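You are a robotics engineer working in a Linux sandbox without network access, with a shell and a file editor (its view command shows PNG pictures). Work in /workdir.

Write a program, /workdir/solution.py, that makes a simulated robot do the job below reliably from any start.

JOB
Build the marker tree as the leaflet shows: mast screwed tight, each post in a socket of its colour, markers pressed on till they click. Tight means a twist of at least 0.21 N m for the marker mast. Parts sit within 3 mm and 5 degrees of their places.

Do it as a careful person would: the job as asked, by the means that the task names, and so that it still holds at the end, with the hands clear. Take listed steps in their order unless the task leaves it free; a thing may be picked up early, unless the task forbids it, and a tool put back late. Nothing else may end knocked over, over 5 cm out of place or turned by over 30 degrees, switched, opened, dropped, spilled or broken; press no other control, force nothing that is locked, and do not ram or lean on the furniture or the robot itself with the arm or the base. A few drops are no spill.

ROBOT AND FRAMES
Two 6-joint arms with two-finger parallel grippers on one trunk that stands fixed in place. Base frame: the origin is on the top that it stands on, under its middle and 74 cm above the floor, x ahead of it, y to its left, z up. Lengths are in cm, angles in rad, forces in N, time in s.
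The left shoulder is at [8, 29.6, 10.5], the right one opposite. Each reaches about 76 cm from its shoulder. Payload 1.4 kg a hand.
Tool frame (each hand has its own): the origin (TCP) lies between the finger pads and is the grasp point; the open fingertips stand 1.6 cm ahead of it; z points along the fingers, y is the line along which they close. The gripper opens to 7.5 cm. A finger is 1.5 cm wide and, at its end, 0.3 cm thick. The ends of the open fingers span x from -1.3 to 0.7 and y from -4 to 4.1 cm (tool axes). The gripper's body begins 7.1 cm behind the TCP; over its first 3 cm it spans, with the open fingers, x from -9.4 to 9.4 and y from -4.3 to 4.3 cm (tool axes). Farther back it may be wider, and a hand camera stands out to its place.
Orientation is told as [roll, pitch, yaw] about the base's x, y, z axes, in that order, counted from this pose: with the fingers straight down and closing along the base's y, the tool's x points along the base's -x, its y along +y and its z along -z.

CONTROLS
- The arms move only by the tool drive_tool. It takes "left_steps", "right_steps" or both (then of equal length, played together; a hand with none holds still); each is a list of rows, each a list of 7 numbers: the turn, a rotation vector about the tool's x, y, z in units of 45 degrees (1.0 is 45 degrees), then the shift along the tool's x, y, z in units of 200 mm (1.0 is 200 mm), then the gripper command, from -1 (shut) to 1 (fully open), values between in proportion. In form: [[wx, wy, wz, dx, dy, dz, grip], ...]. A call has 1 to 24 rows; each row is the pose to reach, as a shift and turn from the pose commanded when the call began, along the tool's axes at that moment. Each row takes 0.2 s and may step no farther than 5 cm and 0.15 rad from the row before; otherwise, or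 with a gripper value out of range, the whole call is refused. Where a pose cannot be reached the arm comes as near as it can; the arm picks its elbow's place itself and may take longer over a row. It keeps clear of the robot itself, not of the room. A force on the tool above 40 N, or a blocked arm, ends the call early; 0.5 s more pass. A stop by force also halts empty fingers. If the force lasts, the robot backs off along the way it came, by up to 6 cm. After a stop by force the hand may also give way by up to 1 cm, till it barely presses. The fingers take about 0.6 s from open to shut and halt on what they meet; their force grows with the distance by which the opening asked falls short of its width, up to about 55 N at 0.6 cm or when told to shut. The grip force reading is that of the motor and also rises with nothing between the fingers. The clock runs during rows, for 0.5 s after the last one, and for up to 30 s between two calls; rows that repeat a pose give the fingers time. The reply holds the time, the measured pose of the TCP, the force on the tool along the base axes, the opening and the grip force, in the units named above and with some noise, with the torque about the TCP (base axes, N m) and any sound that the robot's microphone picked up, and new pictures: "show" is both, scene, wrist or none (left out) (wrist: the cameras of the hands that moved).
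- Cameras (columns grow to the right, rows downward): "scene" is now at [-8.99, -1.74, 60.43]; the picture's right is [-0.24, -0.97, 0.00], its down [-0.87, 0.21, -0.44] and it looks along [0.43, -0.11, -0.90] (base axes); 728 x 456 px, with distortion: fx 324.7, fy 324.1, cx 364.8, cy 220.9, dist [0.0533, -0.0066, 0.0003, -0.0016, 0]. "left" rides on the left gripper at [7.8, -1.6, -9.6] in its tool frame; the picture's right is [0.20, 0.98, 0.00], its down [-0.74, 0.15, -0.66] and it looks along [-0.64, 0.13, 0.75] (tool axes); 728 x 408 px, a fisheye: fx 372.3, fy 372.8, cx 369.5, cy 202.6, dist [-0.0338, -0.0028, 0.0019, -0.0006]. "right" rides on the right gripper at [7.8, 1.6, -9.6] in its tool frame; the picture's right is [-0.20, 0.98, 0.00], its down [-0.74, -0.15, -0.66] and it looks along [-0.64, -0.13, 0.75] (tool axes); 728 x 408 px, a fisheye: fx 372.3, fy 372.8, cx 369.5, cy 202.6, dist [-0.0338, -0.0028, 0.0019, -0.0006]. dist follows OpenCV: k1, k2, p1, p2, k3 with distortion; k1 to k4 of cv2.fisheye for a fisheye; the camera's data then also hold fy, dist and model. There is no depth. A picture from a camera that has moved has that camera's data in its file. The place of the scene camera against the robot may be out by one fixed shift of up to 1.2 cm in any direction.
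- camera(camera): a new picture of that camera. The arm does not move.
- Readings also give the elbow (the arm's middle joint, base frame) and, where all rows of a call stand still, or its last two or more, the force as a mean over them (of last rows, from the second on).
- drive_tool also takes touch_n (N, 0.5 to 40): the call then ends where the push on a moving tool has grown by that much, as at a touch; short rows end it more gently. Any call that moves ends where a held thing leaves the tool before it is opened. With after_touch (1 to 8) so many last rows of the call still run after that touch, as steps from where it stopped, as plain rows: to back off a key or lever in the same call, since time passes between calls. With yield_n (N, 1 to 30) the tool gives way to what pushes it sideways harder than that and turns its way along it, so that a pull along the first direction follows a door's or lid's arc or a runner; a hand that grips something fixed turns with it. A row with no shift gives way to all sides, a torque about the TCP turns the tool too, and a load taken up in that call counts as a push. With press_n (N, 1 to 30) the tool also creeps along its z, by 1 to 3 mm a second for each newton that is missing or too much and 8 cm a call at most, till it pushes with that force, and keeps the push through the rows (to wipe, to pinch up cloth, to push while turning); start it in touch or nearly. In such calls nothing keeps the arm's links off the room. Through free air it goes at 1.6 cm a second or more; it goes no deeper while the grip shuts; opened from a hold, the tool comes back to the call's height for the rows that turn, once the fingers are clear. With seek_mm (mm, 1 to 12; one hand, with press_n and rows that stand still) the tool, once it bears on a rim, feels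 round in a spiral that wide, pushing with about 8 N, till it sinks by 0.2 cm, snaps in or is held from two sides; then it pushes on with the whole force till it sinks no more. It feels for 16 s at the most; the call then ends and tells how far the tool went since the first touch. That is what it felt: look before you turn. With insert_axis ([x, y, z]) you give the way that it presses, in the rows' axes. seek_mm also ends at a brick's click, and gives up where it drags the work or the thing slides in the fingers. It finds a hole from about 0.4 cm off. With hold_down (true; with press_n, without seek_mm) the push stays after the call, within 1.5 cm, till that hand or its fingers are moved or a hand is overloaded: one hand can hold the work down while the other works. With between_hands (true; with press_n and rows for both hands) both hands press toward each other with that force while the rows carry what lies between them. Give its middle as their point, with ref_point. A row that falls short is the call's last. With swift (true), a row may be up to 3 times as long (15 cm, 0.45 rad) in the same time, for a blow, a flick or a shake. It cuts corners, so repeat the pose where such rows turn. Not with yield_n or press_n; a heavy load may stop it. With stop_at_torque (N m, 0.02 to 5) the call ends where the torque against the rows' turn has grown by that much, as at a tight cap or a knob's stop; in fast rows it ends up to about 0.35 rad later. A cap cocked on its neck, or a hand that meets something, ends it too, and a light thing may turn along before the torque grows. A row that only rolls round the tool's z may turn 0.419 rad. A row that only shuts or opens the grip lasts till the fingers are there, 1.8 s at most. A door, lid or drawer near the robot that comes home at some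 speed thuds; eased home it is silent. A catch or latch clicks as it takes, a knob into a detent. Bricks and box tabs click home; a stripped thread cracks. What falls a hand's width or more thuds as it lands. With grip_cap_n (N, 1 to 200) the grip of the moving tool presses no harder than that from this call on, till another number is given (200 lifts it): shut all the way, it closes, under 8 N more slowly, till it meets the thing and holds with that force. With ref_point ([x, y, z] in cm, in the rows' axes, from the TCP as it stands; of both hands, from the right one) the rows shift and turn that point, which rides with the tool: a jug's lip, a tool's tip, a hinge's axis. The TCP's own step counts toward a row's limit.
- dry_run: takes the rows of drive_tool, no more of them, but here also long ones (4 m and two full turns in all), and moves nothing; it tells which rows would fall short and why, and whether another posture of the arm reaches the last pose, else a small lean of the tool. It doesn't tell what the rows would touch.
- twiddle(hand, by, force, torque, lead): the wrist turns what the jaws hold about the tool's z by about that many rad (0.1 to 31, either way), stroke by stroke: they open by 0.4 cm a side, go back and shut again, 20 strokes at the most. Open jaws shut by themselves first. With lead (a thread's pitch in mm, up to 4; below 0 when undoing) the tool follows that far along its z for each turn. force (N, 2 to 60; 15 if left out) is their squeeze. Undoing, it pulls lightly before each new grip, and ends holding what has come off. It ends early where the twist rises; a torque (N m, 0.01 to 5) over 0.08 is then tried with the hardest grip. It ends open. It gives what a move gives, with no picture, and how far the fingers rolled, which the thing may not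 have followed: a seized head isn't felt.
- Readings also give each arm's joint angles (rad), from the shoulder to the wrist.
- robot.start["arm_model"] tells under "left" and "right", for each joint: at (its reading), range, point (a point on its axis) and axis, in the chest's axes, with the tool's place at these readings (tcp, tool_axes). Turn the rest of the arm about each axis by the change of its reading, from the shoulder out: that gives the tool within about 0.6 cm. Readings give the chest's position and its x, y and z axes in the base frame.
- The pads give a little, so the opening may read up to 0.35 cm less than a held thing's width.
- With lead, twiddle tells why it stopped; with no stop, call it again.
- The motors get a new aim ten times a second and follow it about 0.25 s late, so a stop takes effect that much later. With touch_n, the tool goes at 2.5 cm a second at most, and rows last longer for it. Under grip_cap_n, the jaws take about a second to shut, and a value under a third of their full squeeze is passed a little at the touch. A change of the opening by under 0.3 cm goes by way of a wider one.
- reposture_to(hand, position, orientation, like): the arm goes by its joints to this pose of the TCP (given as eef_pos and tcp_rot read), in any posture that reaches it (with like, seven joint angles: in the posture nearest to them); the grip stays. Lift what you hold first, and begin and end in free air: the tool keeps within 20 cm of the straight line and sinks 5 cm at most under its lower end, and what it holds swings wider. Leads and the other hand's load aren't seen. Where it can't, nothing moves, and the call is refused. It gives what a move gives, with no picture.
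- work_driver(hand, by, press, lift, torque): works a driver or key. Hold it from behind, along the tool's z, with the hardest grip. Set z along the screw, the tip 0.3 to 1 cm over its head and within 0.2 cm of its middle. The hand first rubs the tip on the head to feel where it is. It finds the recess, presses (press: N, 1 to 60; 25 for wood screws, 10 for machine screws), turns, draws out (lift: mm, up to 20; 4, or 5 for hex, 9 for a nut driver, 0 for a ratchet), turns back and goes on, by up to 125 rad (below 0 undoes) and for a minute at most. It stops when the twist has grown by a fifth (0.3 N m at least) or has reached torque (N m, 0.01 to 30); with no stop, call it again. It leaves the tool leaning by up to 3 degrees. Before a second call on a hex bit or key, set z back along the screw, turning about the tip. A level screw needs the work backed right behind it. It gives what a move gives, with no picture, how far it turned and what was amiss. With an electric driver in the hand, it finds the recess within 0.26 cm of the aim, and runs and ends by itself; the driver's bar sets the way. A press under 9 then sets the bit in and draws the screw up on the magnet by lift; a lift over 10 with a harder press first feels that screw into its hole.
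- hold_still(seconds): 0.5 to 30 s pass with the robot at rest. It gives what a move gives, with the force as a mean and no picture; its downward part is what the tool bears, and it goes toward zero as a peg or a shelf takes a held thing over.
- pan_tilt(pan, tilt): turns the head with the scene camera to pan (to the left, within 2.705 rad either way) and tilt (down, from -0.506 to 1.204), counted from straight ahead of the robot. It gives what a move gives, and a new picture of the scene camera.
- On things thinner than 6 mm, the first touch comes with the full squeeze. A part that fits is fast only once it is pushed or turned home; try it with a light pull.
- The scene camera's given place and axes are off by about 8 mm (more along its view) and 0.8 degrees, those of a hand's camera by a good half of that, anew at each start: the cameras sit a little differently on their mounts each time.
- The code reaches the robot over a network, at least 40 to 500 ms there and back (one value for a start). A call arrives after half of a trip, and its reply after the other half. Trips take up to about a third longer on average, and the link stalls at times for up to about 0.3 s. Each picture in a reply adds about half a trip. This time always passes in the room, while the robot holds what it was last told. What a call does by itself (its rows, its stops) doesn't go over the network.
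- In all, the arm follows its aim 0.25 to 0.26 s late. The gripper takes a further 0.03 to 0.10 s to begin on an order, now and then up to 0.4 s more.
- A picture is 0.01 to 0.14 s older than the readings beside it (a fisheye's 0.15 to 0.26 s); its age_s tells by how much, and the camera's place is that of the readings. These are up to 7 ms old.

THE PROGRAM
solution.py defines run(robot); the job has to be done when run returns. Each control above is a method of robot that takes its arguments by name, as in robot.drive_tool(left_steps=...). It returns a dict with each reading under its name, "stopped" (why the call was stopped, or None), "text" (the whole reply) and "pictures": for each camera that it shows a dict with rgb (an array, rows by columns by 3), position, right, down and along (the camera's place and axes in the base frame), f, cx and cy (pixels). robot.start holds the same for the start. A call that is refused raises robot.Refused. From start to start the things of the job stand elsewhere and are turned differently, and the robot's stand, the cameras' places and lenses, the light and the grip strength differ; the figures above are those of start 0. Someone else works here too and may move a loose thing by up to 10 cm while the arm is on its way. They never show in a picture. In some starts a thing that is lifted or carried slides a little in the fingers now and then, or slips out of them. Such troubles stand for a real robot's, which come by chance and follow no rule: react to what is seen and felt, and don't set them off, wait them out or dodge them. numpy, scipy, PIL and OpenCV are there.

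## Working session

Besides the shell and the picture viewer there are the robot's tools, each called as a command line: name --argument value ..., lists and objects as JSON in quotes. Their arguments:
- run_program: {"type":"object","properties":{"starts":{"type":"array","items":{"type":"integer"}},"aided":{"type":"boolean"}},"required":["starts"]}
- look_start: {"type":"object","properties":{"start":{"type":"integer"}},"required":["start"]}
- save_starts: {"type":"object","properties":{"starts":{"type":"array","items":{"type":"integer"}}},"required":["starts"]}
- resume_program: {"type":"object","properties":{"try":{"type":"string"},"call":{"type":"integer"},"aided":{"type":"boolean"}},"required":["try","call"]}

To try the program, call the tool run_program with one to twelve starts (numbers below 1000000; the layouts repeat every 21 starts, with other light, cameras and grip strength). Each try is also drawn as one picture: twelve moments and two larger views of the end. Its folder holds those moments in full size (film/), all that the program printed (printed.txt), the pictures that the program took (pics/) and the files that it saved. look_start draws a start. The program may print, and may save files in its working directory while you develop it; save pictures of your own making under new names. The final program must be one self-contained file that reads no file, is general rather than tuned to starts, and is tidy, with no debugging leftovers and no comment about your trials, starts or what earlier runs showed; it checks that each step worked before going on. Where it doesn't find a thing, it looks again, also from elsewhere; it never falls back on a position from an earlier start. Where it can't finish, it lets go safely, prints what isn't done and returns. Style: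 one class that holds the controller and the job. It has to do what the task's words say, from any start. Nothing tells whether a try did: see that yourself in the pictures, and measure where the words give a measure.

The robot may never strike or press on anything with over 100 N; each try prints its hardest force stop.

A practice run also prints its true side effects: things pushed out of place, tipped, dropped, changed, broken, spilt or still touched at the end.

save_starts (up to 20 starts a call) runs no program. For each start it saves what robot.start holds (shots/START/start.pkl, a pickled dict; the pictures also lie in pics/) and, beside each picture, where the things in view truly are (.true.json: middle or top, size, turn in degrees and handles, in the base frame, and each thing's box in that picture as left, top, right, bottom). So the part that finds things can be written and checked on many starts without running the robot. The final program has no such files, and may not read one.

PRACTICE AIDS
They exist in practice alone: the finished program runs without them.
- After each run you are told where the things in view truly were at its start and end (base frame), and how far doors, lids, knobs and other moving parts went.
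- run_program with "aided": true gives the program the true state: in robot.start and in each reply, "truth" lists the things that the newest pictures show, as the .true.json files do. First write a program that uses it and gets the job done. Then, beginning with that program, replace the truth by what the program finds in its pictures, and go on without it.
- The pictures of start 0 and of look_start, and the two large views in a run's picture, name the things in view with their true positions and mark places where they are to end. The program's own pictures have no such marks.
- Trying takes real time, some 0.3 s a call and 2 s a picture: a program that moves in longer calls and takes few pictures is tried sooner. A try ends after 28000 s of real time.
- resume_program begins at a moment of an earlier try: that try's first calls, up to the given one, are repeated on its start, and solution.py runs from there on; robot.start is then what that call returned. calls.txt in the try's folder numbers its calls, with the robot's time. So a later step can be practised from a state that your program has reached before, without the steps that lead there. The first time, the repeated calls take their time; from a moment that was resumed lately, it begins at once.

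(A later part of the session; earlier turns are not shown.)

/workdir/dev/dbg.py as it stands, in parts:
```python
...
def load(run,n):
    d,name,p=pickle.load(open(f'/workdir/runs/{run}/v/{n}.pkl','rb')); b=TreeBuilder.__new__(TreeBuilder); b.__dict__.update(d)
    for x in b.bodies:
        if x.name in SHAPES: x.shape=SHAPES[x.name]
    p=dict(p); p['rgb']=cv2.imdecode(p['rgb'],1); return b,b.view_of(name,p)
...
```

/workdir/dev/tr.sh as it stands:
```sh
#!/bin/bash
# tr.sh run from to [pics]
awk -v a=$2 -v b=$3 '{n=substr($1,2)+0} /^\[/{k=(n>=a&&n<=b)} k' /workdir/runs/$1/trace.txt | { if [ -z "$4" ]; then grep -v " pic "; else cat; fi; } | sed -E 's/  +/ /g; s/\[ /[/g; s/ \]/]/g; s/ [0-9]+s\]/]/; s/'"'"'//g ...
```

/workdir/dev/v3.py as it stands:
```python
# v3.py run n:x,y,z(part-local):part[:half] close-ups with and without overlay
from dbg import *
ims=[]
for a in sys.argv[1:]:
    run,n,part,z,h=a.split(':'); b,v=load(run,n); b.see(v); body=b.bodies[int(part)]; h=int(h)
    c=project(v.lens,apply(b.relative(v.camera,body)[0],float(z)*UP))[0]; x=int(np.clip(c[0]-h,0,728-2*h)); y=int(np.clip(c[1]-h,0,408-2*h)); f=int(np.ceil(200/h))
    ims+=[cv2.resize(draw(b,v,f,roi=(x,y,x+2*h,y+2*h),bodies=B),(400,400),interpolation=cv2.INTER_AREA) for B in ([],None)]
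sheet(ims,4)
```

run_program --starts '[0,1,3,4,5,6,7,8,9,10,16,20]' --aided true

```text
start 0: the program ran to its end; ended at 1218 s after 508 calls; force stops 0; side effects: none; picture: runs/026_start0/film.png
truly, at the start (base frame, cm): marker spider middle [31.8, -9.6, 1.0], turned -13.0 degrees; clamp collar middle [13.0, 17.6, 0.5], turned 51.0 degrees; red post middle [42.2, -29.5, 3.5], turned -45.0 degrees; blue post middle [56.1, -43.4, 5.6], turned -45.0 degrees; yellow post middle [49.2, -36.5, 4.5], turned -45.0 degrees; red post middle [52.6, -39.9, 3.5], turned -45.0 degrees; blue post middle [45.7, -33.0, 5.6], turned -45.0 degrees; yellow post middle [59.6, -46.8, 4.5], turned -45.0 degrees; marker mast middle [-6.3, 5.3, 5.4], turned 177.0 degrees; small marker middle [40.3, -22.9, 1.0], turned -103.0 degrees; small marker middle [51.9, -14.1, 1.0], turned -179.0 degrees; small marker middle [26.5, -24.8, 1.0], turned -142.0 degrees; small marker middle [29.0, -31.1, 1.0], turned 56.0 degrees; small marker middle [62.2, -30.2, 1.0], turned 127.0 degrees; small marker middle [27.0, -36.4, 1.0], turned -41.0 degrees; large marker middle [17.6, 1.7, 1.5], turned -28.0 degrees
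truly, at the end (base frame, cm): marker spider middle [32.0, -22.3, 3.3], turned -45.0 degrees; clamp collar middle [31.3, -21.7, 4.0], turned -57.0 degrees; red post middle [37.3, -27.6, 5.7], turned -69.0 degrees; blue post middle [23.5, -23.6, 7.8], turned -35.0 degrees; yellow post middle [33.5, -14.3, 6.7], turned 0.0 degrees; red post middle [26.4, -17.3, 5.7], turned 6.0 degrees; blue post middle [37.0, -20.0, 7.8], turned 45.0 degrees; yellow post middle [30.0, -27.4, 6.7], turned -73.0 degrees; marker mast middle [31.3, -21.7, 9.8], turned 111.0 degrees; small marker middle [26.4, -17.3, 8.7], turned -17.0 degrees; small marker middle [37.0, -20.0, 12.9], turned 155.0 degrees; small marker middle [37.3, -27.6, 8.7], turned 172.0 degrees; small marker middle [33.5, -14.3, 10.7], turned 43.0 degrees; small marker middle [23.5, -23.6, 12.9], turned 169.0 degrees; small marker middle [30.0, -27.4, 10.7], turned -10.0 degrees; large marker middle [31.3, -21.7, 16.0], turned -82.0 degrees
survey 70s 
[38] pick: the small marker can't be made out in the fingers
[47] grasp: the spider isn't where it was
The marker tree is built.
end 1218s calls 508 pics 132 hitches 2

start 1: the program ran to its end; ended at 1462 s after 543 calls; force stops 0; side effects: none; picture: runs/026_start1/film.png
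truly, at the start (base frame, cm): marker spider middle [32.4, 13.1, 1.0], turned 9.0 degrees; clamp collar middle [17.9, 8.2, 0.5], turned -151.0 degrees; red post middle [29.0, -20.7, 3.5], turned -90.0 degrees; blue post middle [29.0, -40.3, 5.6], turned -90.0 degrees; yellow post middle [29.0, -30.5, 4.5], turned -90.0 degrees; red post middle [29.0, -35.4, 3.5], turned -90.0 degrees; blue post middle [29.0, -25.6, 5.6], turned -90.0 degrees; yellow post middle [29.0, -45.2, 4.5], turned -90.0 degrees; marker mast middle [36.5, -10.3, 5.4], turned 9.0 degrees; small marker middle [20.3, -16.5, 1.0], turned 153.0 degrees; small marker middle [36.3, -30.9, 1.0], turned -54.0 degrees; small marker middle [33.6, -26.5, 1.0], turned -51.0 degrees; small marker middle [39.5, -37.3, 1.0], turned 15.0 degrees; small marker middle [24.3, -14.1, 1.0], turned 96.0 degrees; small marker middle [16.9, -32.5, 1.0], turned -55.0 degrees; large marker middle [48.9, 22.8, 1.5], turned 44.0 degrees
truly, at the end (base frame, cm): marker spider middle [26.8, -8.4, 3.3], turned -90.0 degrees; clamp collar middle [26.7, -7.5, 4.0], turned -177.0 degrees; red post middle [26.8, -15.9, 5.7], turned -120.0 degrees; blue post middle [20.0, -3.3, 7.7], turned 0.0 degrees; yellow post middle [33.7, -3.9, 6.7], turned 15.0 degrees; red post middle [26.4, -0.9, 5.6], turned -35.0 degrees; blue post middle [32.1, -10.3, 7.8], turned -36.0 degrees; yellow post middle [21.9, -10.6, 6.6], turned 80.0 degrees; marker mast middle [26.8, -7.5, 9.8], turned -14.0 degrees; small marker middle [26.4, -0.9, 8.7], turned 155.0 degrees; small marker middle [21.9, -10.6, 10.7], turned -2.0 degrees; small marker middle [33.7, -3.9, 10.7], turned -18.0 degrees; small marker middle [20.0, -3.3, 12.9], turned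 95.0 degrees; small marker middle [26.8, -15.9, 8.7], turned 67.0 degrees; small marker middle [32.1, -10.3, 12.9], turned 145.0 degrees; large marker middle [26.8, -7.5, 16.0], turned -17.0 degrees
survey 75s 
[37] pick: the small marker can't be made out in the fingers
[56] travel: the left arm stopped short: stopped in row 10 (left hand): the held thing left the tool; the commanded pose is now the measured one
The marker tree is built.
end 1462s calls 543 pics 137 hitches 2

start 3: the program ran to its end; ended at 1431 s after 522 calls; force stops 0; side effects: none; picture: runs/026_start3/film.png
truly, at the start (base frame, cm): marker spider middle [43.0, 28.9, 1.0], turned 32.0 degrees; clamp collar middle [52.9, 45.9, 0.5], turned 142.0 degrees; red post middle [20.0, 7.2, 3.5], turned -135.0 degrees; blue post middle [6.1, -6.6, 5.6], turned -135.0 degrees; yellow post middle [13.0, 0.3, 4.5], turned -135.0 degrees; red post middle [9.6, -3.1, 3.5], turned -135.0 degrees; blue post middle [16.5, 3.8, 5.6], turned -135.0 degrees; yellow post middle [2.7, -10.1, 4.5], turned -135.0 degrees; marker mast middle [25.3, 44.8, 5.4], turned -158.0 degrees; small marker middle [13.8, 7.6, 1.6], turned -85.0 degrees; small marker middle [-5.9, 11.5, 1.0], turned 139.0 degrees; small marker middle [17.7, 20.3, 1.0], turned 154.0 degrees; small marker middle [24.1, 9.9, 1.0], turned -40.0 degrees; small marker middle [7.1, -13.6, 1.0], turned -48.0 degrees; large marker middle [47.1, 50.3, 1.5], turned 91.0 degrees; leaflet middle [53.6, 1.8, 13.3], turned -133.0 degrees
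truly, at the end (base frame, cm): marker spider middle [27.2, 17.5, 3.3], turned -135.0 degrees; clamp collar middle [27.7, 18.2, 4.0], turned 77.0 degrees; red post middle [21.8, 12.2, 5.7], turned -141.0 degrees; blue post middle [26.0, 26.0, 7.8], turned 10.0 degrees; yellow post middle [35.2, 15.9, 6.7], turned -72.0 degrees; red post middle [32.2, 23.1, 5.7], turned -46.0 degrees; blue post middle [29.5, 12.5, 7.8], turned -155.0 degrees; yellow post middle [22.1, 19.5, 6.7], turned -106.0 degrees; marker mast middle [27.8, 18.2, 9.8], turned 119.0 degrees; small marker middle [21.8, 12.2, 8.7], turned -88.0 degrees; small marker middle [26.0, 26.0, 12.9], turned 158.0 degrees; small marker middle [22.1, 19.5, 10.7], turned 46.0 degrees; small marker middle [32.2, 23.1, 8.7], turned -87.0 degrees; small marker middle [35.2, 15.9, 10.7], turned -126.0 degrees; small marker middle [29.5, 12.5, 12.9], turned 24.0 degrees; large marker middle [27.8, 18.2, 16.0], turned 48.0 degrees
survey 80s 
[324] grasp: the small marker isn't where it was
[386] grasp: the small marker isn't where it was
[402] insert: the small marker can't be made out in the fingers
[404] insert: the small marker can't be made out in the fingers
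The marker tree is built.
end 1431s calls 522 pics 129 hitches 4

start 4: the program ran to its end; ended at 1314 s after 531 calls; force stops 0; side effects: none; picture: runs/026_start4/film.png
truly, at the start (base frame, cm): marker spider middle [28.2, 20.8, 1.0], turned 66.0 degrees; clamp collar middle [6.2, 14.2, 0.5], turned -120.0 degrees; red post middle [24.0, -15.7, 3.5], turned -90.0 degrees; blue post middle [24.0, -35.3, 5.6], turned -90.0 degrees; yellow post middle [24.0, -25.5, 4.5], turned -90.0 degrees; red post middle [24.0, -30.4, 3.5], turned -90.0 degrees; blue post middle [24.0, -20.6, 5.6], turned -90.0 degrees; yellow post middle [24.0, -40.2, 4.5], turned -90.0 degrees; marker mast middle [13.9, 40.1, 5.4], turned 65.0 degrees; small marker middle [32.6, -1.7, 1.0], turned 73.0 degrees; small marker middle [12.7, -7.4, 1.0], turned 96.0 degrees; small marker middle [19.5, -21.6, 1.6], turned 40.0 degrees; small marker middle [34.3, -49.3, 1.0], turned 0.0 degrees; small marker middle [32.0, -7.2, 1.0], turned -132.0 degrees; small marker middle [29.1, -11.9, 1.0], turned 33.0 degrees; large marker middle [23.8, 40.5, 1.5], turned -35.0 degrees
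truly, at the end (base frame, cm): marker spider middle [21.9, -3.4, 3.3], turned -90.0 degrees; clamp collar middle [21.8, -2.4, 4.0], turned -132.0 degrees; red post middle [21.8, -10.9, 5.6], turned -115.0 degrees; blue post middle [15.1, 1.8, 7.8], turned 30.0 degrees; yellow post middle [28.7, 1.2, 6.6], turned -29.0 degrees; red post middle [21.5, 4.1, 5.7], turned -10.0 degrees; blue post middle [27.1, -5.3, 7.7], turned -15.0 degrees; yellow post middle [16.9, -5.6, 6.7], turned 85.0 degrees; marker mast middle [21.8, -2.5, 9.8], turned -128.0 degrees; small marker middle [21.5, 4.1, 8.7], turned 72.0 degrees; small marker middle [21.8, -10.9, 8.7], turned 159.0 degrees; small marker middle [27.1, -5.3, 12.9], turned 52.0 degrees; small marker middle [15.1, 1.8, 12.9], turned 108.0 degrees; small marker middle [28.7, 1.2, 10.7], turned -75.0 degrees; small marker middle [16.9, -5.6, 10.7], turned 66.0 degrees; large marker middle [21.8, -2.5, 16.0], turned -157.0 degrees
survey 81s 
The marker tree is built.
end 1314s calls 531 pics 134 hitches 0

start 5: the program ran to its end; ended at 294 s after 93 calls; force stops 0; side effects: none; picture: runs/026_start5/film.png
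truly, at the start (base frame, cm): marker spider middle [18.2, -9.5, 1.0], turned 170.0 degrees; clamp collar middle [22.7, 19.0, 0.5], turned -30.0 degrees; red post middle [29.0, -30.7, 3.5], turned -90.0 degrees; blue post middle [29.0, -50.3, 5.6], turned -90.0 degrees; yellow post middle [29.0, -40.5, 4.5], turned -90.0 degrees; red post middle [29.0, -45.4, 3.5], turned -90.0 degrees; blue post middle [29.0, -35.6, 5.6], turned -90.0 degrees; yellow post middle [29.0, -55.2, 4.5], turned -90.0 degrees; marker mast middle [43.2, 15.7, 5.4], turned 120.0 degrees; small marker middle [5.7, -49.8, 1.0], turned 156.0 degrees; small marker middle [5.3, -45.6, 1.0], turned -79.0 degrees; small marker middle [13.5, -29.1, 1.0], turned 30.0 degrees; small marker middle [14.8, -46.1, 1.0], turned -119.0 degrees; small marker middle [34.9, -65.7, 1.0], turned 175.0 degrees; large marker middle [39.2, -10.8, 1.5], turned -107.0 degrees; leaflet middle [59.6, -16.8, 13.3], turned -101.0 degrees
truly, at the end (base frame, cm): marker spider middle [26.8, -18.4, 3.4], turned -90.0 degrees; clamp collar middle [22.7, 19.0, 0.5], turned -30.0 degrees; red post middle [29.0, -30.7, 3.5], turned -90.0 degrees; blue post middle [29.0, -50.3, 5.6], turned -90.0 degrees; yellow post middle [29.0, -40.5, 4.5], turned -90.0 degrees; red post middle [29.0, -45.4, 3.5], turned -90.0 degrees; blue post middle [29.0, -35.6, 5.6], turned -90.0 degrees; yellow post middle [29.0, -55.2, 4.5], turned -90.0 degrees; marker mast middle [43.2, 15.7, 5.4], turned 120.0 degrees; small marker middle [5.7, -49.8, 1.0], turned 156.0 degrees; small marker middle [5.3, -45.6, 1.0], turned -79.0 degrees; small marker middle [13.5, -29.1, 1.0], turned 30.0 degrees; small marker middle [14.8, -46.1, 1.0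], turned -119.0 degrees; small marker middle [34.9, -65.7, 1.0], turned 175.0 degrees; small marker middle [15.4, -38.3, 1.0], turned 159.0 degrees; large marker middle [39.2, -10.8, 1.5], turned -107.0 degrees
survey 94s coll:34.9 lm18:34.0 leaf:2.9
[57] grasp: the collar isn't where it was
[93] mount: no way to grasp the collar
[93] mount: no way to grasp the collar
[93] mount: no way to grasp the collar
[93] mount: no way to grasp the collar
[93] mount: no way to grasp the collar
[93] mount: no way to grasp the collar
[93] mount: no way to grasp the collar
[93] mount: no way to grasp the collar
[93] mount: no way to grasp the collar
[93] mount: no way to grasp the collar
[93] mount: no way to grasp the collar
[93] mount: no way to grasp the collar
Stopped: no way to grasp the collar. Not done: collar, mast, red post, red post, yellow post, yellow post, blue post, blue post, small marker, small marker, small marker, small marker, small marker, small marker, large marker
end 293s calls 93 pics 35 hitches 13

start 6: the program ran to its end; ended at 1320 s after 535 calls; force stops 0; side effects: none; picture: runs/026_start6/film.png
truly, at the start (base frame, cm): marker spider middle [45.1, 41.5, 1.0], turned 9.0 degrees; clamp collar middle [16.0, 29.0, 0.5], turned 163.0 degrees; red post middle [29.0, -0.7, 3.5], turned -90.0 degrees; blue post middle [29.0, -20.3, 5.6], turned -90.0 degrees; yellow post middle [29.0, -10.5, 4.5], turned -90.0 degrees; red post middle [29.0, -15.4, 3.5], turned -90.0 degrees; blue post middle [29.0, -5.6, 5.6], turned -90.0 degrees; yellow post middle [29.0, -25.2, 4.5], turned -90.0 degrees; marker mast middle [11.5, 42.4, 5.4], turned 101.0 degrees; small marker middle [38.9, -19.2, 1.0], turned -150.0 degrees;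 small marker middle [44.2, 4.1, 1.0], turned 85.0 degrees; small marker middle [30.1, -36.8, 1.0], turned 149.0 degrees; small marker middle [18.4, 13.4, 1.0], turned -32.0 degrees; small marker middle [24.4, -4.3, 1.6], turned -77.0 degrees; small marker middle [17.4, -17.4, 1.0], turned 105.0 degrees; large marker middle [30.4, 27.8, 1.5], turned 143.0 degrees
truly, at the end (base frame, cm): marker spider middle [26.8, 11.6, 3.3], turned -90.0 degrees; clamp collar middle [26.8, 12.5, 4.0], turned 130.0 degrees; red post middle [26.7, 4.1, 5.7], turned -115.0 degrees; blue post middle [20.0, 16.8, 7.8], turned -30.0 degrees; yellow post middle [33.6, 16.2, 6.7], turned -52.0 degrees; red post middle [26.4, 19.1, 5.7], turned -34.0 degrees; blue post middle [32.1, 9.7, 7.8], turned -70.0 degrees; yellow post middle [21.8, 9.4, 6.7], turned 20.0 degrees; marker mast middle [26.8, 12.5, 9.8], turned -63.0 degrees; small marker middle [32.1, 9.7, 12.9], turned -105.0 degrees; small marker middle [33.6, 16.2, 10.7], turned 6.0 degrees; small marker middle [20.0, 16.8, 12.9], turned -111.0 degrees; small marker middle [26.7, 4.1, 8.7], turned 86.0 degrees; small marker middle [26.4, 19.1, 8.7], turned -23.0 degrees; small marker middle [21.8, 9.4, 10.7], turned -163.0 degrees; large marker middle [26.8, 12.5, 16.0], turned 101.0 degrees
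survey 85s 
[402] grasp: the small marker isn't between the fingers
[427] grasp: the small marker isn't where it was
The marker tree is built.
end 1320s calls 535 pics 131 hitches 2

start 7: the program ran to its end; ended at 1307 s after 536 calls; force stops 0; side effects: none; picture: runs/026_start7/film.png
truly, at the start (base frame, cm): marker spider middle [27.6, 14.6, 1.0], turned 20.0 degrees; clamp collar middle [46.8, 34.6, 0.5], turned 137.0 degrees; red post middle [29.0, -20.7, 3.5], turned -90.0 degrees; blue post middle [29.0, -40.3, 5.6], turned -90.0 degrees; yellow post middle [29.0, -30.5, 4.5], turned -90.0 degrees; red post middle [29.0, -35.4, 3.5], turned -90.0 degrees; blue post middle [29.0, -25.6, 5.6], turned -90.0 degrees; yellow post middle [29.0, -45.2, 4.5], turned -90.0 degrees; marker mast middle [9.7, 3.8, 5.4], turned -112.0 degrees; small marker middle [20.7, -12.0, 1.0], turned 134.0 degrees; small marker middle [11.5, -44.9, 1.0], turned 146.0 degrees; small marker middle [39.1, -8.9, 1.0], turned 146.0 degrees; small marker middle [33.1, -52.4, 1.0], turned -140.0 degrees; small marker middle [15.9, -15.4, 1.0], turned 27.0 degrees; small marker middle [21.5, -27.9, 1.6], turned 120.0 degrees; large marker middle [26.7, 33.8, 1.5], turned -61.0 degrees
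truly, at the end (base frame, cm): marker spider middle [26.8, -8.4, 3.3], turned -90.0 degrees; clamp collar middle [26.8, -7.5, 4.0], turned 72.0 degrees; red post middle [26.7, -15.9, 5.7], turned -120.0 degrees; blue post middle [20.0, -3.2, 7.8], turned -1.0 degrees; yellow post middle [33.7, -3.8, 6.7], turned 19.0 degrees; red post middle [26.5, -0.9, 5.7], turned -36.0 degrees; blue post middle [32.1, -10.3, 7.8], turned -31.0 degrees; yellow post middle [21.8, -10.5, 6.7], turned 80.0 degrees; marker mast middle [26.8, -7.5, 9.8], turned -124.0 degrees; small marker middle [26.7, -15.9, 8.7], turned 159.0 degrees; small marker middle [32.1, -10.3, 12.9], turned -72.0 degrees; small marker middle [26.5, -0.9, 8.7], turned 134.0 degrees; small marker middle [20.0, -3.2, 12.9], turned -37.0 degrees; small marker middle [33.7, -3.8, 10.7], turned 60.0 degrees; small marker middle [21.8, -10.5, 10.7], turned 109.0 degrees; large marker middle [26.8, -7.5, 16.0], turned -161.0 degrees
survey 131s 
[56] pick: the small marker can't be made out in the fingers
The marker tree is built.
end 1307s calls 536 pics 138 hitches 1

start 8: the program ran to its end; ended at 1402 s after 558 calls; force stops 0; side effects: none; picture: runs/026_start8/film.png
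truly, at the start (base frame, cm): marker spider middle [29.0, 29.3, 1.0], turned -6.0 degrees; clamp collar middle [10.1, 13.2, 0.5], turned -105.0 degrees; red post middle [29.0, -0.7, 3.5], turned -90.0 degrees; blue post middle [29.0, -20.3, 5.6], turned -90.0 degrees; yellow post middle [29.0, -10.5, 4.5], turned -90.0 degrees; red post middle [29.0, -15.4, 3.5], turned -90.0 degrees; blue post middle [29.0, -5.6, 5.6], turned -90.0 degrees; yellow post middle [29.0, -25.2, 4.5], turned -90.0 degrees; marker mast middle [13.9, 52.4, 5.4], turned 53.0 degrees; small marker middle [25.1, 17.7, 0.9], turned 171.0 degrees; small marker middle [38.2, -9.2, 1.0], turned -166.0 degrees; small marker middle [15.6, -5.5, 1.0], turned -33.0 degrees; small marker middle [40.9, -28.3, 1.0], turned -86.0 degrees; small marker middle [42.4, -21.9, 1.0], turned 125.0 degrees; small marker middle [14.8, 17.4, 1.0], turned -131.0 degrees; large marker middle [20.9, 57.9, 1.5], turned -22.0 degrees
truly, at the end (base frame, cm): marker spider middle [26.9, 11.6, 3.3], turned -90.0 degrees; clamp collar middle [26.7, 12.5, 4.0], turned -108.0 degrees; red post middle [26.8, 4.1, 5.6], turned -114.0 degrees; blue post middle [20.1, 16.8, 7.8], turned -34.0 degrees; yellow post middle [33.7, 16.2, 6.6], turned -56.0 degrees; red post middle [26.5, 19.1, 5.7], turned -28.0 degrees; blue post middle [32.1, 9.7, 7.7], turned -70.0 degrees; yellow post middle [21.9, 9.4, 6.7], turned 20.0 degrees; marker mast middle [26.8, 12.5, 9.8], turned -7.0 degrees; small marker middle [26.8, 4.1, 8.7], turned -36.0 degrees; small marker middle [21.9, 9.4, 10.7], turned -126.0 degrees; small marker middle [33.7, 16.2, 10.7], turned 22.0 degrees; small marker middle [20.1, 16.8, 12.9], turned -15.0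 degrees; small marker middle [32.1, 9.7, 12.9], turned 163.0 degrees; small marker middle [26.5, 19.1, 8.7], turned -26.0 degrees; large marker middle [26.8, 12.5, 16.0], turned -119.0 degrees
survey 94s leaf:3.0
[54] grasp: the spider isn't where it was
The marker tree is built.
end 1401s calls 558 pics 141 hitches 1

start 9: the program ran to its end; ended at 3146 s after 924 calls; force stops 0; side effects: none; picture: runs/026_start9/film.png
truly, at the start (base frame, cm): marker spider middle [27.2, 2.8, 1.0], turned -1.0 degrees; clamp collar middle [16.3, 27.1, 0.5], turned 122.0 degrees; red post middle [29.0, -30.7, 3.5], turned -90.0 degrees; blue post middle [29.0, -50.3, 5.6], turned -90.0 degrees; yellow post middle [29.0, -40.5, 4.5], turned -90.0 degrees; red post middle [29.0, -45.4, 3.5], turned -90.0 degrees; blue post middle [29.0, -35.6, 5.6], turned -90.0 degrees; yellow post middle [29.0, -55.2, 4.5], turned -90.0 degrees; marker mast middle [5.2, 6.8, 5.4], turned 171.0 degrees; small marker middle [34.8, -22.0, 1.0], turned -68.0 degrees; small marker middle [39.6, -38.3, 1.0], turned 64.0 degrees; small marker middle [16.5, -54.3, 0.9], turned 88.0 degrees; small marker middle [39.6, -47.8, 1.0], turned 105.0 degrees; small marker middle [8.3, -12.5, 1.0], turned -2.0 degrees; small marker middle [36.3, -30.3, 1.0], turned -113.0 degrees; large marker middle [28.8, 19.7, 1.5], turned -50.0 degrees
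truly, at the end (base frame, cm): marker spider middle [26.8, -18.4, 3.4], turned -90.0 degrees; clamp collar middle [10.1, 26.8, 0.5], turned 119.0 degrees; red post middle [29.0, -30.7, 3.5], turned -90.0 degrees; blue post middle [29.0, -50.3, 5.6], turned -90.0 degrees; yellow post middle [29.0, -40.5, 4.5], turned -90.0 degrees; red post middle [29.0, -45.4, 3.5], turned -90.0 degrees; blue post middle [29.0, -35.6, 5.6], turned -90.0 degrees; yellow post middle [29.0, -55.2, 4.5], turned -90.0 degrees; marker mast middle [5.2, 6.8, 5.4], turned 171.0 degrees; small marker middle [34.8, -22.0, 1.0], turned -68.0 degrees; small marker middle [39.6, -38.3, 1.0], turned 64.0 degrees; small marker middle [16.5, -54.3, 0.9], turned 88.0 degrees; small marker middle [39.6, -47.8, 1.0], turned 105.0 degrees; small marker middle [8.3, -12.5, 1.0], turned -2.0 degrees; small marker middle [36.3, -30.3, 1.0], turned -113.0 degrees; large marker middle [28.8, 19.7, 1.5], turned -50.0 degrees
survey 93s 
[59] grasp: the collar isn't where it was
[131] search: not found: collar
[198] search: not found: collar
[275] search: not found: collar
[346] search: not found: collar
[415] search: not found: collar
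[487] search: not found: collar
[557] search: not found: collar
[627] search: not found: collar
[702] search: not found: collar
[775] search: not found: collar
[847] search: not found: collar
[923] search: not found: collar
Stopped: not found: collar. Not done: collar, mast, red post, red post, yellow post, yellow post, blue post, blue post, small marker, small marker, small marker, small marker, small marker, small marker, large marker
end 3146s calls 924 pics 322 hitches 13

start 10: the program ran to its end; ended at 1440 s after 536 calls; force stops 0; side effects: none; picture: runs/026_start10/film.png
truly, at the start (base frame, cm): marker spider middle [25.3, 29.8, 1.0], turned 173.0 degrees; clamp collar middle [26.8, 53.7, 0.5], turned -19.0 degrees; red post middle [29.0, -0.7, 3.5], turned -90.0 degrees; blue post middle [29.0, -20.3, 5.6], turned -90.0 degrees; yellow post middle [29.0, -10.5, 4.5], turned -90.0 degrees; red post middle [29.0, -15.4, 3.5], turned -90.0 degrees; blue post middle [29.0, -5.6, 5.6], turned -90.0 degrees; yellow post middle [29.0, -25.2, 4.5], turned -90.0 degrees; marker mast middle [22.7, 46.4, 6.0], turned -75.0 degrees; small marker middle [40.3, 20.2, 1.0], turned 40.0 degrees; small marker middle [20.8, -27.7, 1.0], turned 20.0 degrees; small marker middle [9.5, 18.2, 1.0], turned -94.0 degrees; small marker middle [5.2, -12.9, 1.0], turned 15.0 degrees; small marker middle [16.8, 10.0, 1.0], turned 163.0 degrees; small marker middle [38.1, 0.0, 1.0], turned 39.0 degrees; large marker middle [15.0, 43.9, 1.5], turned -144.0 degrees
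truly, at the end (base frame, cm): marker spider middle [26.8, 11.6, 3.4], turned -90.0 degrees; clamp collar middle [26.8, 12.5, 4.0], turned -82.0 degrees; red post middle [26.8, 4.1, 5.7], turned -113.0 degrees; blue post middle [20.0, 16.8, 7.8], turned -30.0 degrees; yellow post middle [33.6, 16.2, 6.7], turned -40.0 degrees; red post middle [26.4, 19.1, 5.7], turned -30.0 degrees; blue post middle [32.1, 9.7, 7.8], turned -70.0 degrees; yellow post middle [21.8, 9.4, 6.7], turned 20.0 degrees; marker mast middle [26.8, 12.5, 9.8], turned 175.0 degrees; small marker middle [26.4, 19.1, 8.7], turned 40.0 degrees; small marker middle [20.0, 16.8, 12.9], turned 22.0 degrees; small marker middle [21.8, 9.4, 10.7], turned 171.0 degrees; small marker middle [32.1, 9.7, 12.9], turned 89.0 degrees; small marker middle [26.8, 4.1, 8.7], turned 83.0 degrees; small marker middle [33.6, 16.2, 10.7], turned 14.0 degrees; large marker middle [26.8, 12.5, 16.0], turned 88.0 degrees
survey 81s 
[391] grasp: the small marker isn't where it was
[397] grasp: the small marker isn't where it was
[426] grasp: the left arm stopped short: out of reach
[433] grasp: the small marker isn't where it was
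The marker tree is built.
end 1440s calls 536 pics 140 hitches 4

start 16: the program ran to its end; ended at 1277 s after 519 calls; force stops 0; side effects: none; picture: runs/026_start16/film.png
truly, at the start (base frame, cm): marker spider middle [27.3, -6.0, 1.0], turned 157.0 degrees; clamp collar middle [10.0, -18.8, 0.5], turned -95.0 degrees; red post middle [24.0, -35.7, 3.5], turned -90.0 degrees; blue post middle [24.0, -55.3, 5.6], turned -90.0 degrees; yellow post middle [24.0, -45.5, 4.5], turned -90.0 degrees; red post middle [24.0, -50.4, 3.5], turned -90.0 degrees; blue post middle [24.0, -40.6, 5.6], turned -90.0 degrees; yellow post middle [24.0, -60.2, 4.5], turned -90.0 degrees; marker mast middle [12.8, -0.5, 5.4], turned -153.0 degrees; small marker middle [18.8, -46.1, 1.6], turned 133.0 degrees; small marker middle [30.5, -20.5, 1.0], turned -127.0 degrees; small marker middle [30.9, -29.9, 1.0], turned -159.0 degrees; small marker middle [12.0, -66.7, 1.0], turned 30.0 degrees; small marker middle [36.7, -52.8, 1.0], turned -169.0 degrees; large marker middle [14.5, 12.9, 1.5], turned -73.0 degrees; leaflet middle [53.7, -33.9, 13.3], turned -84.0 degrees
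truly, at the end (base frame, cm): marker spider middle [21.8, -23.4, 3.3], turned -90.0 degrees; clamp collar middle [21.8, -22.6, 4.0], turned 136.0 degrees; red post middle [21.7, -30.9, 5.7], turned -166.0 degrees; blue post middle [15.0, -18.3, 7.8], turned -26.0 degrees; yellow post middle [28.6, -18.8, 6.6], turned -20.0 degrees; red post middle [21.4, -15.9, 5.6], turned 50.0 degrees; blue post middle [27.1, -25.3, 7.7], turned -71.0 degrees; yellow post middle [16.8, -25.6, 6.7], turned 85.0 degrees; marker mast middle [21.8, -22.5, 9.8], turned 116.0 degrees; small marker middle [16.8, -25.6, 10.7], turned -152.0 degrees; small marker middle [21.4, -15.9, 8.7], turned -48.0 degrees; small marker middle [21.7, -30.9, 8.7], turned -169.0 degrees; small marker middle [28.6, -18.8, 10.7], turned -180.0 degrees; small marker middle [15.0, -18.3, 12.9], turned 157.0 degrees; small marker middle [27.1, -25.3, 12.9], turned -122.0 degrees; large marker middle [21.8, -22.5, 16.0], turned -159.0 degrees
survey 93s 
[141] screw: the right arm stopped short: out of reach
[301] insert: the right arm stopped short: out of reach
The marker tree is built.
end 1277s calls 519 pics 134 hitches 2

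start 20: the program ran to its end; ended at 1293 s after 544 calls; force stops 0; side effects: none; picture: runs/026_start20/film.png
truly, at the start (base frame, cm): marker spider middle [30.3, 38.8, 1.0], turned 171.0 degrees; clamp collar middle [42.5, 26.6, 0.5], turned -148.0 degrees; red post middle [20.0, 7.2, 3.5], turned -135.0 degrees; blue post middle [6.1, -6.6, 5.6], turned -135.0 degrees; yellow post middle [13.0, 0.3, 4.5], turned -135.0 degrees; red post middle [9.6, -3.1, 3.5], turned -135.0 degrees; blue post middle [16.5, 3.8, 5.6], turned -135.0 degrees; yellow post middle [2.7, -10.1, 4.5], turned -135.0 degrees; marker mast middle [65.7, 41.7, 5.4], turned 83.0 degrees; small marker middle [17.8, 18.2, 1.0], turned -155.0 degrees; small marker middle [23.3, -1.3, 1.0], turned 85.0 degrees; small marker middle [32.5, 12.2, 1.0], turned 42.0 degrees; small marker middle [12.3, 9.0, 1.6], turned 16.0 degrees; small marker middle [34.8, 21.5, 1.0], turned 88.0 degrees; small marker middle [-0.2, -20.0, 1.0], turned -138.0 degrees; large marker middle [52.7, 22.8, 1.5], turned 44.0 degrees
truly, at the end (base frame, cm): marker spider middle [27.2, 17.5, 3.3], turned -135.0 degrees; clamp collar middle [27.7, 18.2, 4.0], turned -175.0 degrees; red post middle [21.8, 12.2, 5.7], turned -99.0 degrees; blue post middle [26.0, 26.0, 7.8], turned -5.0 degrees; yellow post middle [35.2, 15.9, 6.6], turned -31.0 degrees; red post middle [32.2, 23.1, 5.6], turned -53.0 degrees; blue post middle [29.5, 12.4, 7.7], turned -129.0 degrees; yellow post middle [22.1, 19.5, 6.7], turned -105.0 degrees; marker mast middle [27.8, 18.2, 9.8], turned 33.0 degrees; small marker middle [35.2, 15.9, 10.7], turned 168.0 degrees; small marker middle [29.5, 12.4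, 12.9], turned 106.0 degrees; small marker middle [21.8, 12.2, 8.7], turned 39.0 degrees; small marker middle [22.1, 19.5, 10.7], turned 90.0 degrees; small marker middle [32.2, 23.1, 8.7], turned 82.0 degrees; small marker middle [26.0, 26.0, 12.9], turned 21.0 degrees; large marker middle [27.8, 18.2, 16.0], turned 25.0 degrees
survey 65s 
[489] grasp: the left arm stopped short: out of reach
The marker tree is built.
end 1292s calls 544 pics 138 hitches 1
```

```bash
cd /workdir/dev; ./tr.sh 026_start5 0 94 | grep -v "slide\|travel\|^\[[0-9]*\] ->" | cut -c1-170 | head -70
```

```text
[4] survey
[5] found rack [31.26 -42.56 -0.] 0.83 tilt 0
[5] found base [29.51 -16.88 -0.] 0.95 tilt 0
[5] found spid [21.05 -9.05 0.] 0.99 tilt 0
[5] found leaf [62.27 -16.49 0.] 0.94 tilt 0
[5] found bloc [28.74 15.67 -0.] 1.00 tilt 0
[5] found mast [45.73 16.28 -0.] 1.00 tilt 0
[5] found coll [42.44 -10.7 -0.] 0.77 tilt 0
[5] found lm18 [24.47 19.31 0.01] 1.00 tilt 0
[5] found sm25 [7.23 -49.02 -0.] 1.00 tilt 0
[5] found sm26 [6.88 -44.77 0.] 1.00 tilt 0
[5] found sm27 [15.31 -28.41 0.] 0.81 tilt 0
[11] found sm28 [36.06 -65.38 0.] 0.79 tilt 0
[14] found sm29 [16.76 -38.32 -0.] 1.00 tilt 0
[14] found sm30 [16.19 -46.13 -0.] 0.94 tilt 0
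[30] search ()
[30] CHECKPOINT survey call 30
[30] clear_away coll
[30] plan coll relay 0.9 right z [0.19 0.09 -0.98] x [-0.89 -0.4 -0.21] cpu 0.1
[30] plan coll relay 0.9 right z [0.19 0.09 -0.98] x [-0.89 -0.4 -0.21] cpu 0.1
[30] clear_away mast
[30] clear_away rp19
[30] clear_away rp22
[30] clear_away yp21
[30] clear_away yp24
[30] clear_away bp20
[30] clear_away bp23
[30] clear_away sm27
[30] plan sm27 relay inf cpu 0.1
[30] plan sm27 relay inf cpu 0.1
[30] clear_away sm29
[30] clear_away sm30
[30] clear_away sm26
[30] clear_away sm25
[30] clear_away sm28
[30] clear_away lm18
[30] mount spid
[30] plan spid relay 1.0 right z [0.14 0.15 -0.98] x [-0.65 -0.73 -0.21] cpu 0.1
[30] plan spid direct 1.4 right z [0.21 -0.02 -0.98] x [-0.97 0.11 -0.21] cpu 0.1
[30] pick spid .
[30] grasp righ spid . [-3.19 -0.17 1.76]
[41] held [3.52 -0. 1.02] [-0.21 -0. -0.98] E[-1.6 -0.2 0.] t0/0 
[41] carry righ
[43] insert righ
[44] held [3.52 -0. 1.02] [-0.21 -0. -0.98] off [-0.03 -0.11 4.49] tilt 0.2 sd [0.05 0.02 0.04] E[-0.8 -1. -0.] t0/0 
[44] line_up righ 3.10
[46] held [3.52 0. 1.02] [-0.21 -0. -0.98] off [0.01 -0.01 3.01] tilt 0.1 sd [0.04 0.02 0.04] E[-0.7 -1.1 -0.1] t0/0 
[50] held [3.52 0. 1.01] [-0.21 -0. -0.98] off [0.08 -0.02 -0.] tilt 0.2 sd [0.04 0.02 0.04] E[-0.8 -1. 0.1] t0/0 
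[51] let_go righ
[53] confirm spid
[54] CHECKPOINT spid call 54
[54] mount coll
[54] plan coll relay 0.9 right z [0.19 0.09 -0.98] x [-0.89 -0.4 -0.21] cpu 0.1
[54] plan coll direct 2.0 right z [0.19 0.09 -0.98] x [-0.89 -0.4 -0.21] cpu 0.3
[54] pick coll .
[54] grasp righ coll . [0.26 -0.15 1.81]
[57] RAISE the collar isnt where it was
[57] recover
[57] mount coll
[57] search (coll)
[93] found coll [48.54 -34.63 -0.] 0.90 tilt 0
[93] plan coll relay inf cpu 0.1
[93] plan coll direct inf cpu 0.1
[93] plan coll relay thorough inf cpu 0.9
[93] plan coll direct thorough inf cpu 0.9
[93] RAISE no way to grasp the collar
[93] recover
[93] mount coll
[93] plan coll relay inf cpu 0.1
[93] plan coll direct inf cpu 0.1
```

View /workdir/runs/026_start9/film.png

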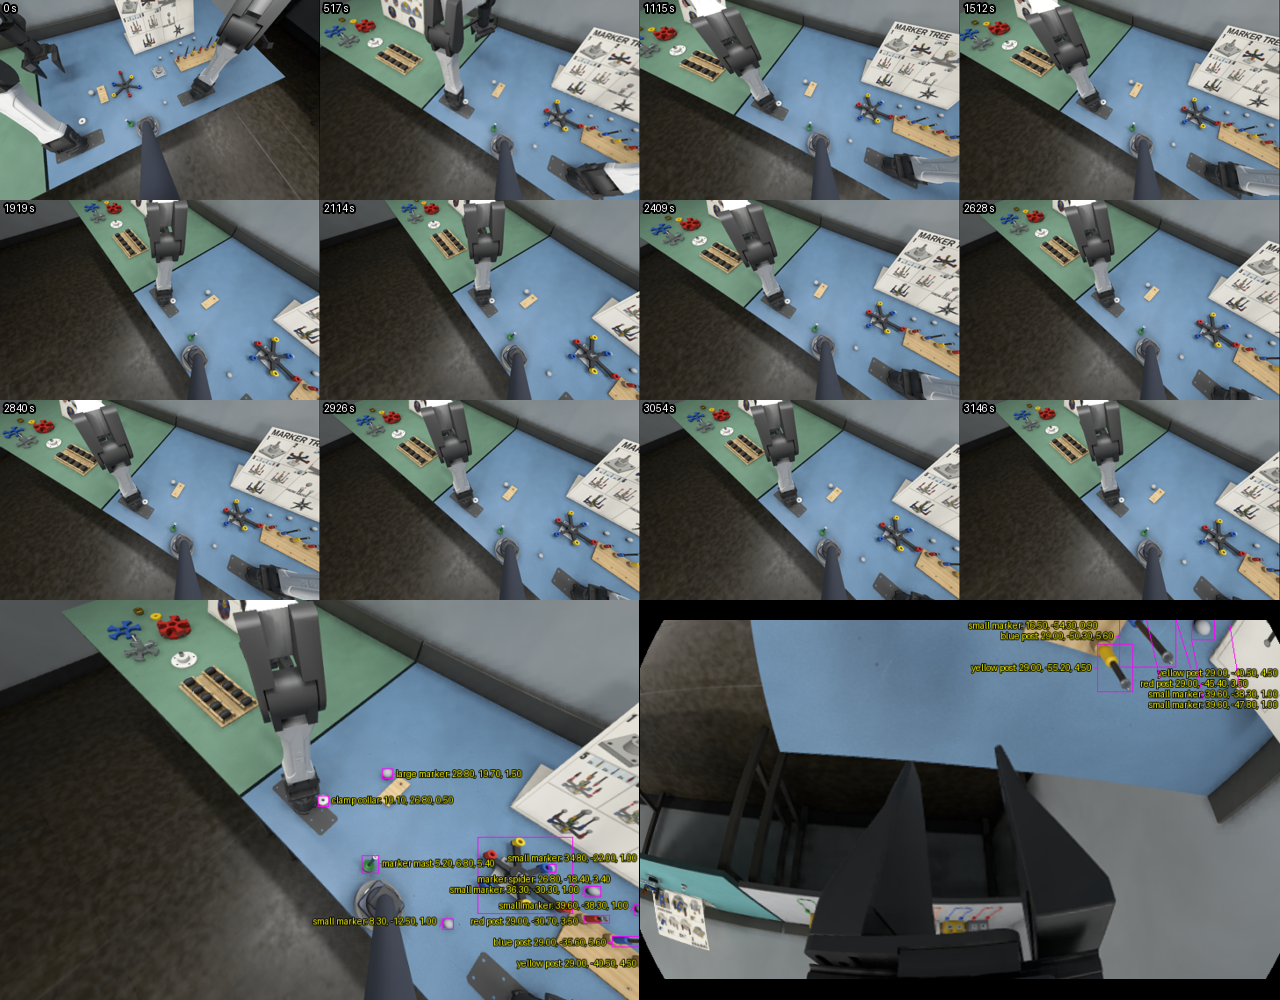

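```bash
cd /workdir/dev; ./tr.sh 026_start9 50 62 1 | cut -c1-170 | head -30; echo; ./tr.sh 026_start5 0 60 1 | grep " pic " | sed -E 's/(rp|bp|yp|sm)[0-9]+:[0-9]+ ?//g' | cut -c1-150; cat v.py
```

```text
[50] slide {push: 6} miss [-0.03 -0.02 0.13] F [-2.8 -1.3 4.3] w 1.1 off [0.02 -0.03 0.14] tilt 0.2 sd [0.05 0.05 0.05]
[51] pic 20 right spid:92 fing:89 base:58 rack:98 rp19:84 bp20:77 yp21:72 rp22:79 bp23:57 yp24:45 sm30:90
[51] held [3.5 -0.01 1.08] [-0.21 0. -0.98] off [0.02 -0.07 0.13] tilt 0.4 sd [0.03 0.03 0.05] E[-0. -0.3 -0.1] t0/0 
[52] slide miss [0.01 0. 0.01] F [-1. 0.3 -0.5] w 1.1 off [0.02 -0.05 0.14] tilt 0.3 sd [0.03 0.03 0.05]
[52] let_go righ
[54] slide miss [0.07 -0.1 -0.19] F [0.5 -0.3 -1.4] w 2.69 
[54] confirm spid
[55] pic 21 right fing:96 base:73 rack:95 spid:93 rp19:89 bp20:84 yp21:87 rp22:87 bp23:60 yp24:58 sm30:91
[55] CHECKPOINT spid call 55
[55] mount coll
[55] plan coll relay 1.8 left z [-0.17 -0.12 -0.98] x [-0.79 -0.58 0.21] cpu 0.1
[55] plan coll direct 4.7 left z [-0.34 -0.25 -0.91] x [-0.73 -0.53 0.42] cpu 0.1
[55] pick coll .
[55] grasp left coll . [0.22 0.13 1.8]
[56] travel righ [-1.2 -0.14 1.64 1.39 1.57 -0.]
[57] travel left [-0.23 -0.12 2.33 1.21 1.42 0.37]
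[59] pic 22 left fing:95 coll:0 lm18:85
[59] RAISE the collar isnt where it was
[59] recover
[59] mount coll
[59] search (coll)
[59] travel left [-1.2 -0.14 1.64 1.39 1.57 -0.]
[61] pic 23 scene base:91 rack:99 spid:93 mast:99 rp19:97 bp20:99 yp21:99 rp22:99 lm18:99 sm25:99 sm26:99 sm27:99 sm28:99
[61] travel righ [1.18 -0.06 1.51 1.19 1.54 -0.86]

[0] pic 2 right fing:88
[0] pic 3 left fing:91
[5] pic 4 scene 
[6] pic 5 scene base:6 rack:98 spid:99 mast:98 coll:74 lm18:99
[7] pic 6 scene base:96 rack:95 spid:98 mast:99 coll:60 lm18:89 
[11] pic 7 left fing:91 base:83 rack:98 spid:97 
[14] pic 8 left fing:92 base:71 rack:97 spid:98 
[16] pic 9 left fing:89 base:70 rack:98 spid:98 mast:93 coll:23 
[18] pic 10 left fing:80 base:90 rack:98 spid:96 
[23] pic 11 right fing:93 base:74 rack:99 spid:97 
[25] pic 12 right fing:89 base:85 rack:83 spid:98 mast:88 coll:25 lm18:14
[27] pic 13 right fing:92 base:80 rack:90 spid:96 mast:81 coll:13 
[30] pic 14 right fing:93 base:87 rack:77 spid:96 mast:89 coll:37 
[34] pic 15 right fing:95 base:62 rack:68 spid:93 mast:83 coll:10 
[37] pic 16 right fing:92 base:58 rack:85 spid:86 mast:87 coll:24 
[41] pic 17 right spid:87 fing:93 base:51 rack:76 mast:85 
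[44] pic 18 right spid:87 fing:95 base:91 mast:87 coll:2
[46] pic 19 right spid:87 fing:95 base:81 mast:77 coll:4
[50] pic 20 right spid:85 fing:95 base:60 mast:93 coll:3
[54] pic 21 right fing:96 base:63 spid:90 coll:2
[57] pic 22 right fing:96 spid:87 mast:80 coll:42
[60] pic 23 scene base:93 rack:99 spid:95 mast:95 lm18:93 
# v.py run n[:part[:half]] ...   overlay after see
from dbg import *
ims=[]
for a in sys.argv[2:]:
    a=a.split(':'); b,v=load(sys.argv[1],a[0]); b.see(v); print(a,{b.bodies[i].name+str(i):int(s*99) for i,s in v.scores.items()})
    if len(a)==1: ims.append(cv2.resize(draw(b,v,2),(728,408),interpolation=cv2.INTER_AREA)); continue
    body=b.bodies[int(a[1])] if a[1].isdigit() else getattr(b,a[1]); h=int(a[2]) if len(a)>2 else 60
    ims.append(np.hstack([cv2.resize(around(b,v,body,(h,h*408//364),4,d),(364,408),interpolation=cv2.INTER_AREA) for d in (False,True)]))
sheet(ims,2)
```

```bash
cd /workdir/dev; ./tr.sh 026_start1 28 66 1 | cut -c1-200 | head -70
```

```text
[29] pic 15 right fing:95 base:46 rack:78 spid:96 mast:92 coll:95 rp19:90 bp20:94 sm26:95 sm27:99 sm28:99 sm29:90
[30] slide miss [0.12 0.09 0.23] F [0.8 -0.7 1.5] w 3.44 
[31] slide {shake: 0.008} miss [-0.06 0.01 -0.01] F [-0.6 -0.7 -1.6] w 3.44 
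[32] pic 16 right fing:88 base:39 rack:69 spid:98 mast:99 coll:98 rp19:90 bp20:91 sm26:99 sm27:99
[33] slide {shake: 0.008} miss [-0.07 -0.05 -0.06] F [0.3 0.5 -0.3] w 3.44 
[34] slide {shake: 0.008} miss [0. 0.08 -0.07] F [1.1 0. -0.8] w 3.44 
[36] slide miss [-0.01 0.13 -0.34] F [-0.9 0.6 -0.3] w 1.69 
[37] pic 17 right fing:93 base:56 rack:74 spid:99 mast:77 coll:97 rp19:90 bp20:92 sm26:99 sm27:36
[37] held [0.05 -0.03 1.87] [-0.21 0. -0.98] E[0.5 -0.1 -0.] t0/0 E[0.5 -0.1 0.] t0/0
[37] RAISE the small marker cant be made out in the fingers
[37] recover
[37] clear_away sm27
[37] put_down righ
[37] plan sm27 direct 1.4 right z [0.05 -0.2 -0.98] x [-0.25 0.94 -0.21] cpu 0.2
[37] travel righ [-1.4 0.01 2.14 0.81 1.53 -0.04]
[40] slide {shake: 0.008} miss [0.05 0.01 0.03] F [-0.6 -0.4 0.] w 1.69 
[41] slide {push: 3.5} miss [-0.07 0.3 0.05] F [1.5 -2.7 4.8] w 1.69 
[41] let_go righ
[43] slide miss [0. 0.05 -0.34] F [-0.1 0.2 -1.] w 3.4 
[44] pic 18 right fing:73 rack:97 sm27:99
[44] clear_away sm26
[44] plan sm26 relay 0.9 right z [0.03 0.21 -0.98] x [-0.13 -0.97 -0.21] cpu 0.2
[44] plan sm26 relay 1.1 left z [0.08 -0.19 -0.98] x [-0.37 0.9 -0.21] cpu 0.3
[44] clear_away sm29
[44] clear_away sm28
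[44] clear_away sm30
[44] clear_away sm25
[44] clear_away lm18
[44] mount spid
[44] plan spid relay 1.0 left z [0.14 -0.16 -0.98] x [-0.64 0.74 -0.21] cpu 0.1
[44] plan spid direct 1.3 left z [0.2 0.05 -0.98] x [-0.95 -0.21 -0.21] cpu 0.1
[44] pick spid .
[44] grasp left spid . [-3.8 -0.2 1.76]
[45] travel righ [-1.2 -0.14 1.64 1.39 1.57 -0.]
[46] travel left [0.74 -0.01 2.05 0.91 1.76 0.9]
[48] pic 19 left fing:95 base:48 spid:95 mast:75
[49] slide miss [-0.13 -0.2 0.29] F [-0.6 -1. 0.6] w 2.77 
[50] slide {shake: 0.008} miss [0.01 -0.02 -0.02] F [0.8 -1.4 1.7] w 2.77 
[51] pic 20 left fing:91 base:61 spid:91 mast:81
[52] slide {shake: 0.008} miss [0. 0.07 -0.08] F [-0.8 0.4 0.8] w 2.77 
[54] slide miss [-0.08 0.1 -0.39] F [0.7 -0.8 -1.2] w 1.09 
[55] pic 21 left spid:87 fing:87 base:47 mast:79
[55] held [-3.37 -0.01 2.43] [-0.21 0. -0.98] E[1.4 0.1 -0.] t1/1 
[55] carry left
[55] travel left [1.07 0.43 1.41 1.03 1.49 -0.47]
[56] TEXT drive_tool stopped in row 10 (left hand): the held thing left the tool; the commanded pose is now the measured one [stopped in row 10 (left hand): the held thing left the tool; the
[56] RAISE the left arm stopped short: stopped in row 10 (left hand): the held thing left the tool; the commanded pose is now the measured one
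[56] recover
[58] mount spid
[58] search (spid)
[58] travel left [-1.2 -0.14 1.64 1.39 1.57 -0.]
[61] pic 22 scene base:85 rack:99 mast:98 coll:99 rp19:94 bp20:99 yp21:98 rp22:98 bp23:99 yp24:99 lm18:99 sm25:99 sm26:99 sm28:99 sm29:99 sm30:99
[61] found spid [30.89 10.65 -0.] 0.99 tilt 0
[61] plan spid relay 1.1 right z [0.11 0.18 -0.98] x [-0.51 -0.84 -0.21] cpu 0.1
[61] plan spid direct 1.5 right z [0.11 0.18 -0.98] x [-0.51 -0.84 -0.21] cpu 0.1
[61] pick spid .
[61] grasp righ spid . [-2.02 -3.22 1.76]
[62] travel righ [0.98 0.62 1.24 1.1 1.51 -0.]
[65] pic 23 right fing:94 spid:95 mast:78 coll:96
[66] slide miss [-0.02 0.06 0.33] F [-0.5 -0.2 0.4] w 2.74 
```

```bash
cd /workdir/dev; for r in 0 7 3; do grep -B3 "made out" ../runs/026_start$r/trace.txt | grep "pic \|held" | cut -c1-220; done; rm -f a.png; OMP_NUM_THREADS=1 python v3.py 026_start1:17:27:1.07:70 026_start1:16:27:1.07:70 026_start5:4:12:1:20 026_start5:22:12:1:70 026_start5:4:18:1:20 026_start5:12:18:1:30; python - <<'E'
from dbg import *
b,v=load('026_start5',22); print([(x.number,x.name) for x in b.bodies[8:19]])
E
```

```text
[38 91s]     pic 17 right fing:90 base:77 rack:91 spid:97 coll:99 rp19:88 bp20:78 yp21:74 rp22:87 bp23:97 lm18:93 sm25:92 sm27:99 sm30:99
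[38 91s]       held [ 0.01 -0.04  1.89] [-0.21  0.   -0.98]   E[0.5 0.4 0. ] t0/0 E[0.4 0.4 0. ] t0/0
[56 152s]     pic 23 right sm25:39 fing:93 base:54 rack:75 spid:92 mast:78 coll:93 rp19:87 bp20:80 yp21:99 lm18:99 sm27:95 sm28:99
[56 152s]       held [0.04 0.02 1.91] [-0.21 -0.   -0.98]   E[-0.2 -0.5  0. ] t0/0 E[-0.3 -0.5  0. ] t0/0
[402 1110s]     pic 99 right sm29:38 fing:92 spid:99 mast:68 bp20:90 yp21:89 rp22:82 bp23:73 lm18:99 sm27:99
[402 1110s]       held [ 0.53 -0.02  2.06] [-0.6  0.  -0.8] off [0.17 0.62 2.77] tilt 0.2 sd [0.07 0.04 0.04]  E[-0.4 -0.5  0. ] t0/0 E[-0.4 -0.4  0. ] t0/0
[404 1113s]     pic 100 right sm29:41 fing:84 spid:99 mast:76 bp20:86 yp21:89 rp22:87 bp23:60 yp24:78 lm18:99 sm27:99
[404 1113s]       held [ 0.53 -0.02  2.06] [-0.6  0.  -0.8] off [ 0.28 -0.06  2.7 ] tilt 0.1 sd [0.07 0.04 0.04]  E[-0.4 -0.5  0. ] t0/0 E[-0.4 -0.4  0. ] t0/0
[(8, 'right'), (9, 'fingers'), (10, 'right'), (11, 'base'), (12, 'rack'), (13, 'leaflet'), (14, 'block'), (15, 'spider'), (16, 'collar'), (17, 'mast'), (18, 'large marker')]
```

```bash
cd /workdir/dev; rm -f a.png; OMP_NUM_THREADS=1 python v3.py 026_start1:17:27:1.07:70 026_start7:23:25:1.07:70 026_start3:99:29:1.07:70 026_start5:22:16:0.5:70 026_start5:5:16:0.5:15 026_start5:5:18:1.5:15 && echo ok
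```

```text
ok
```

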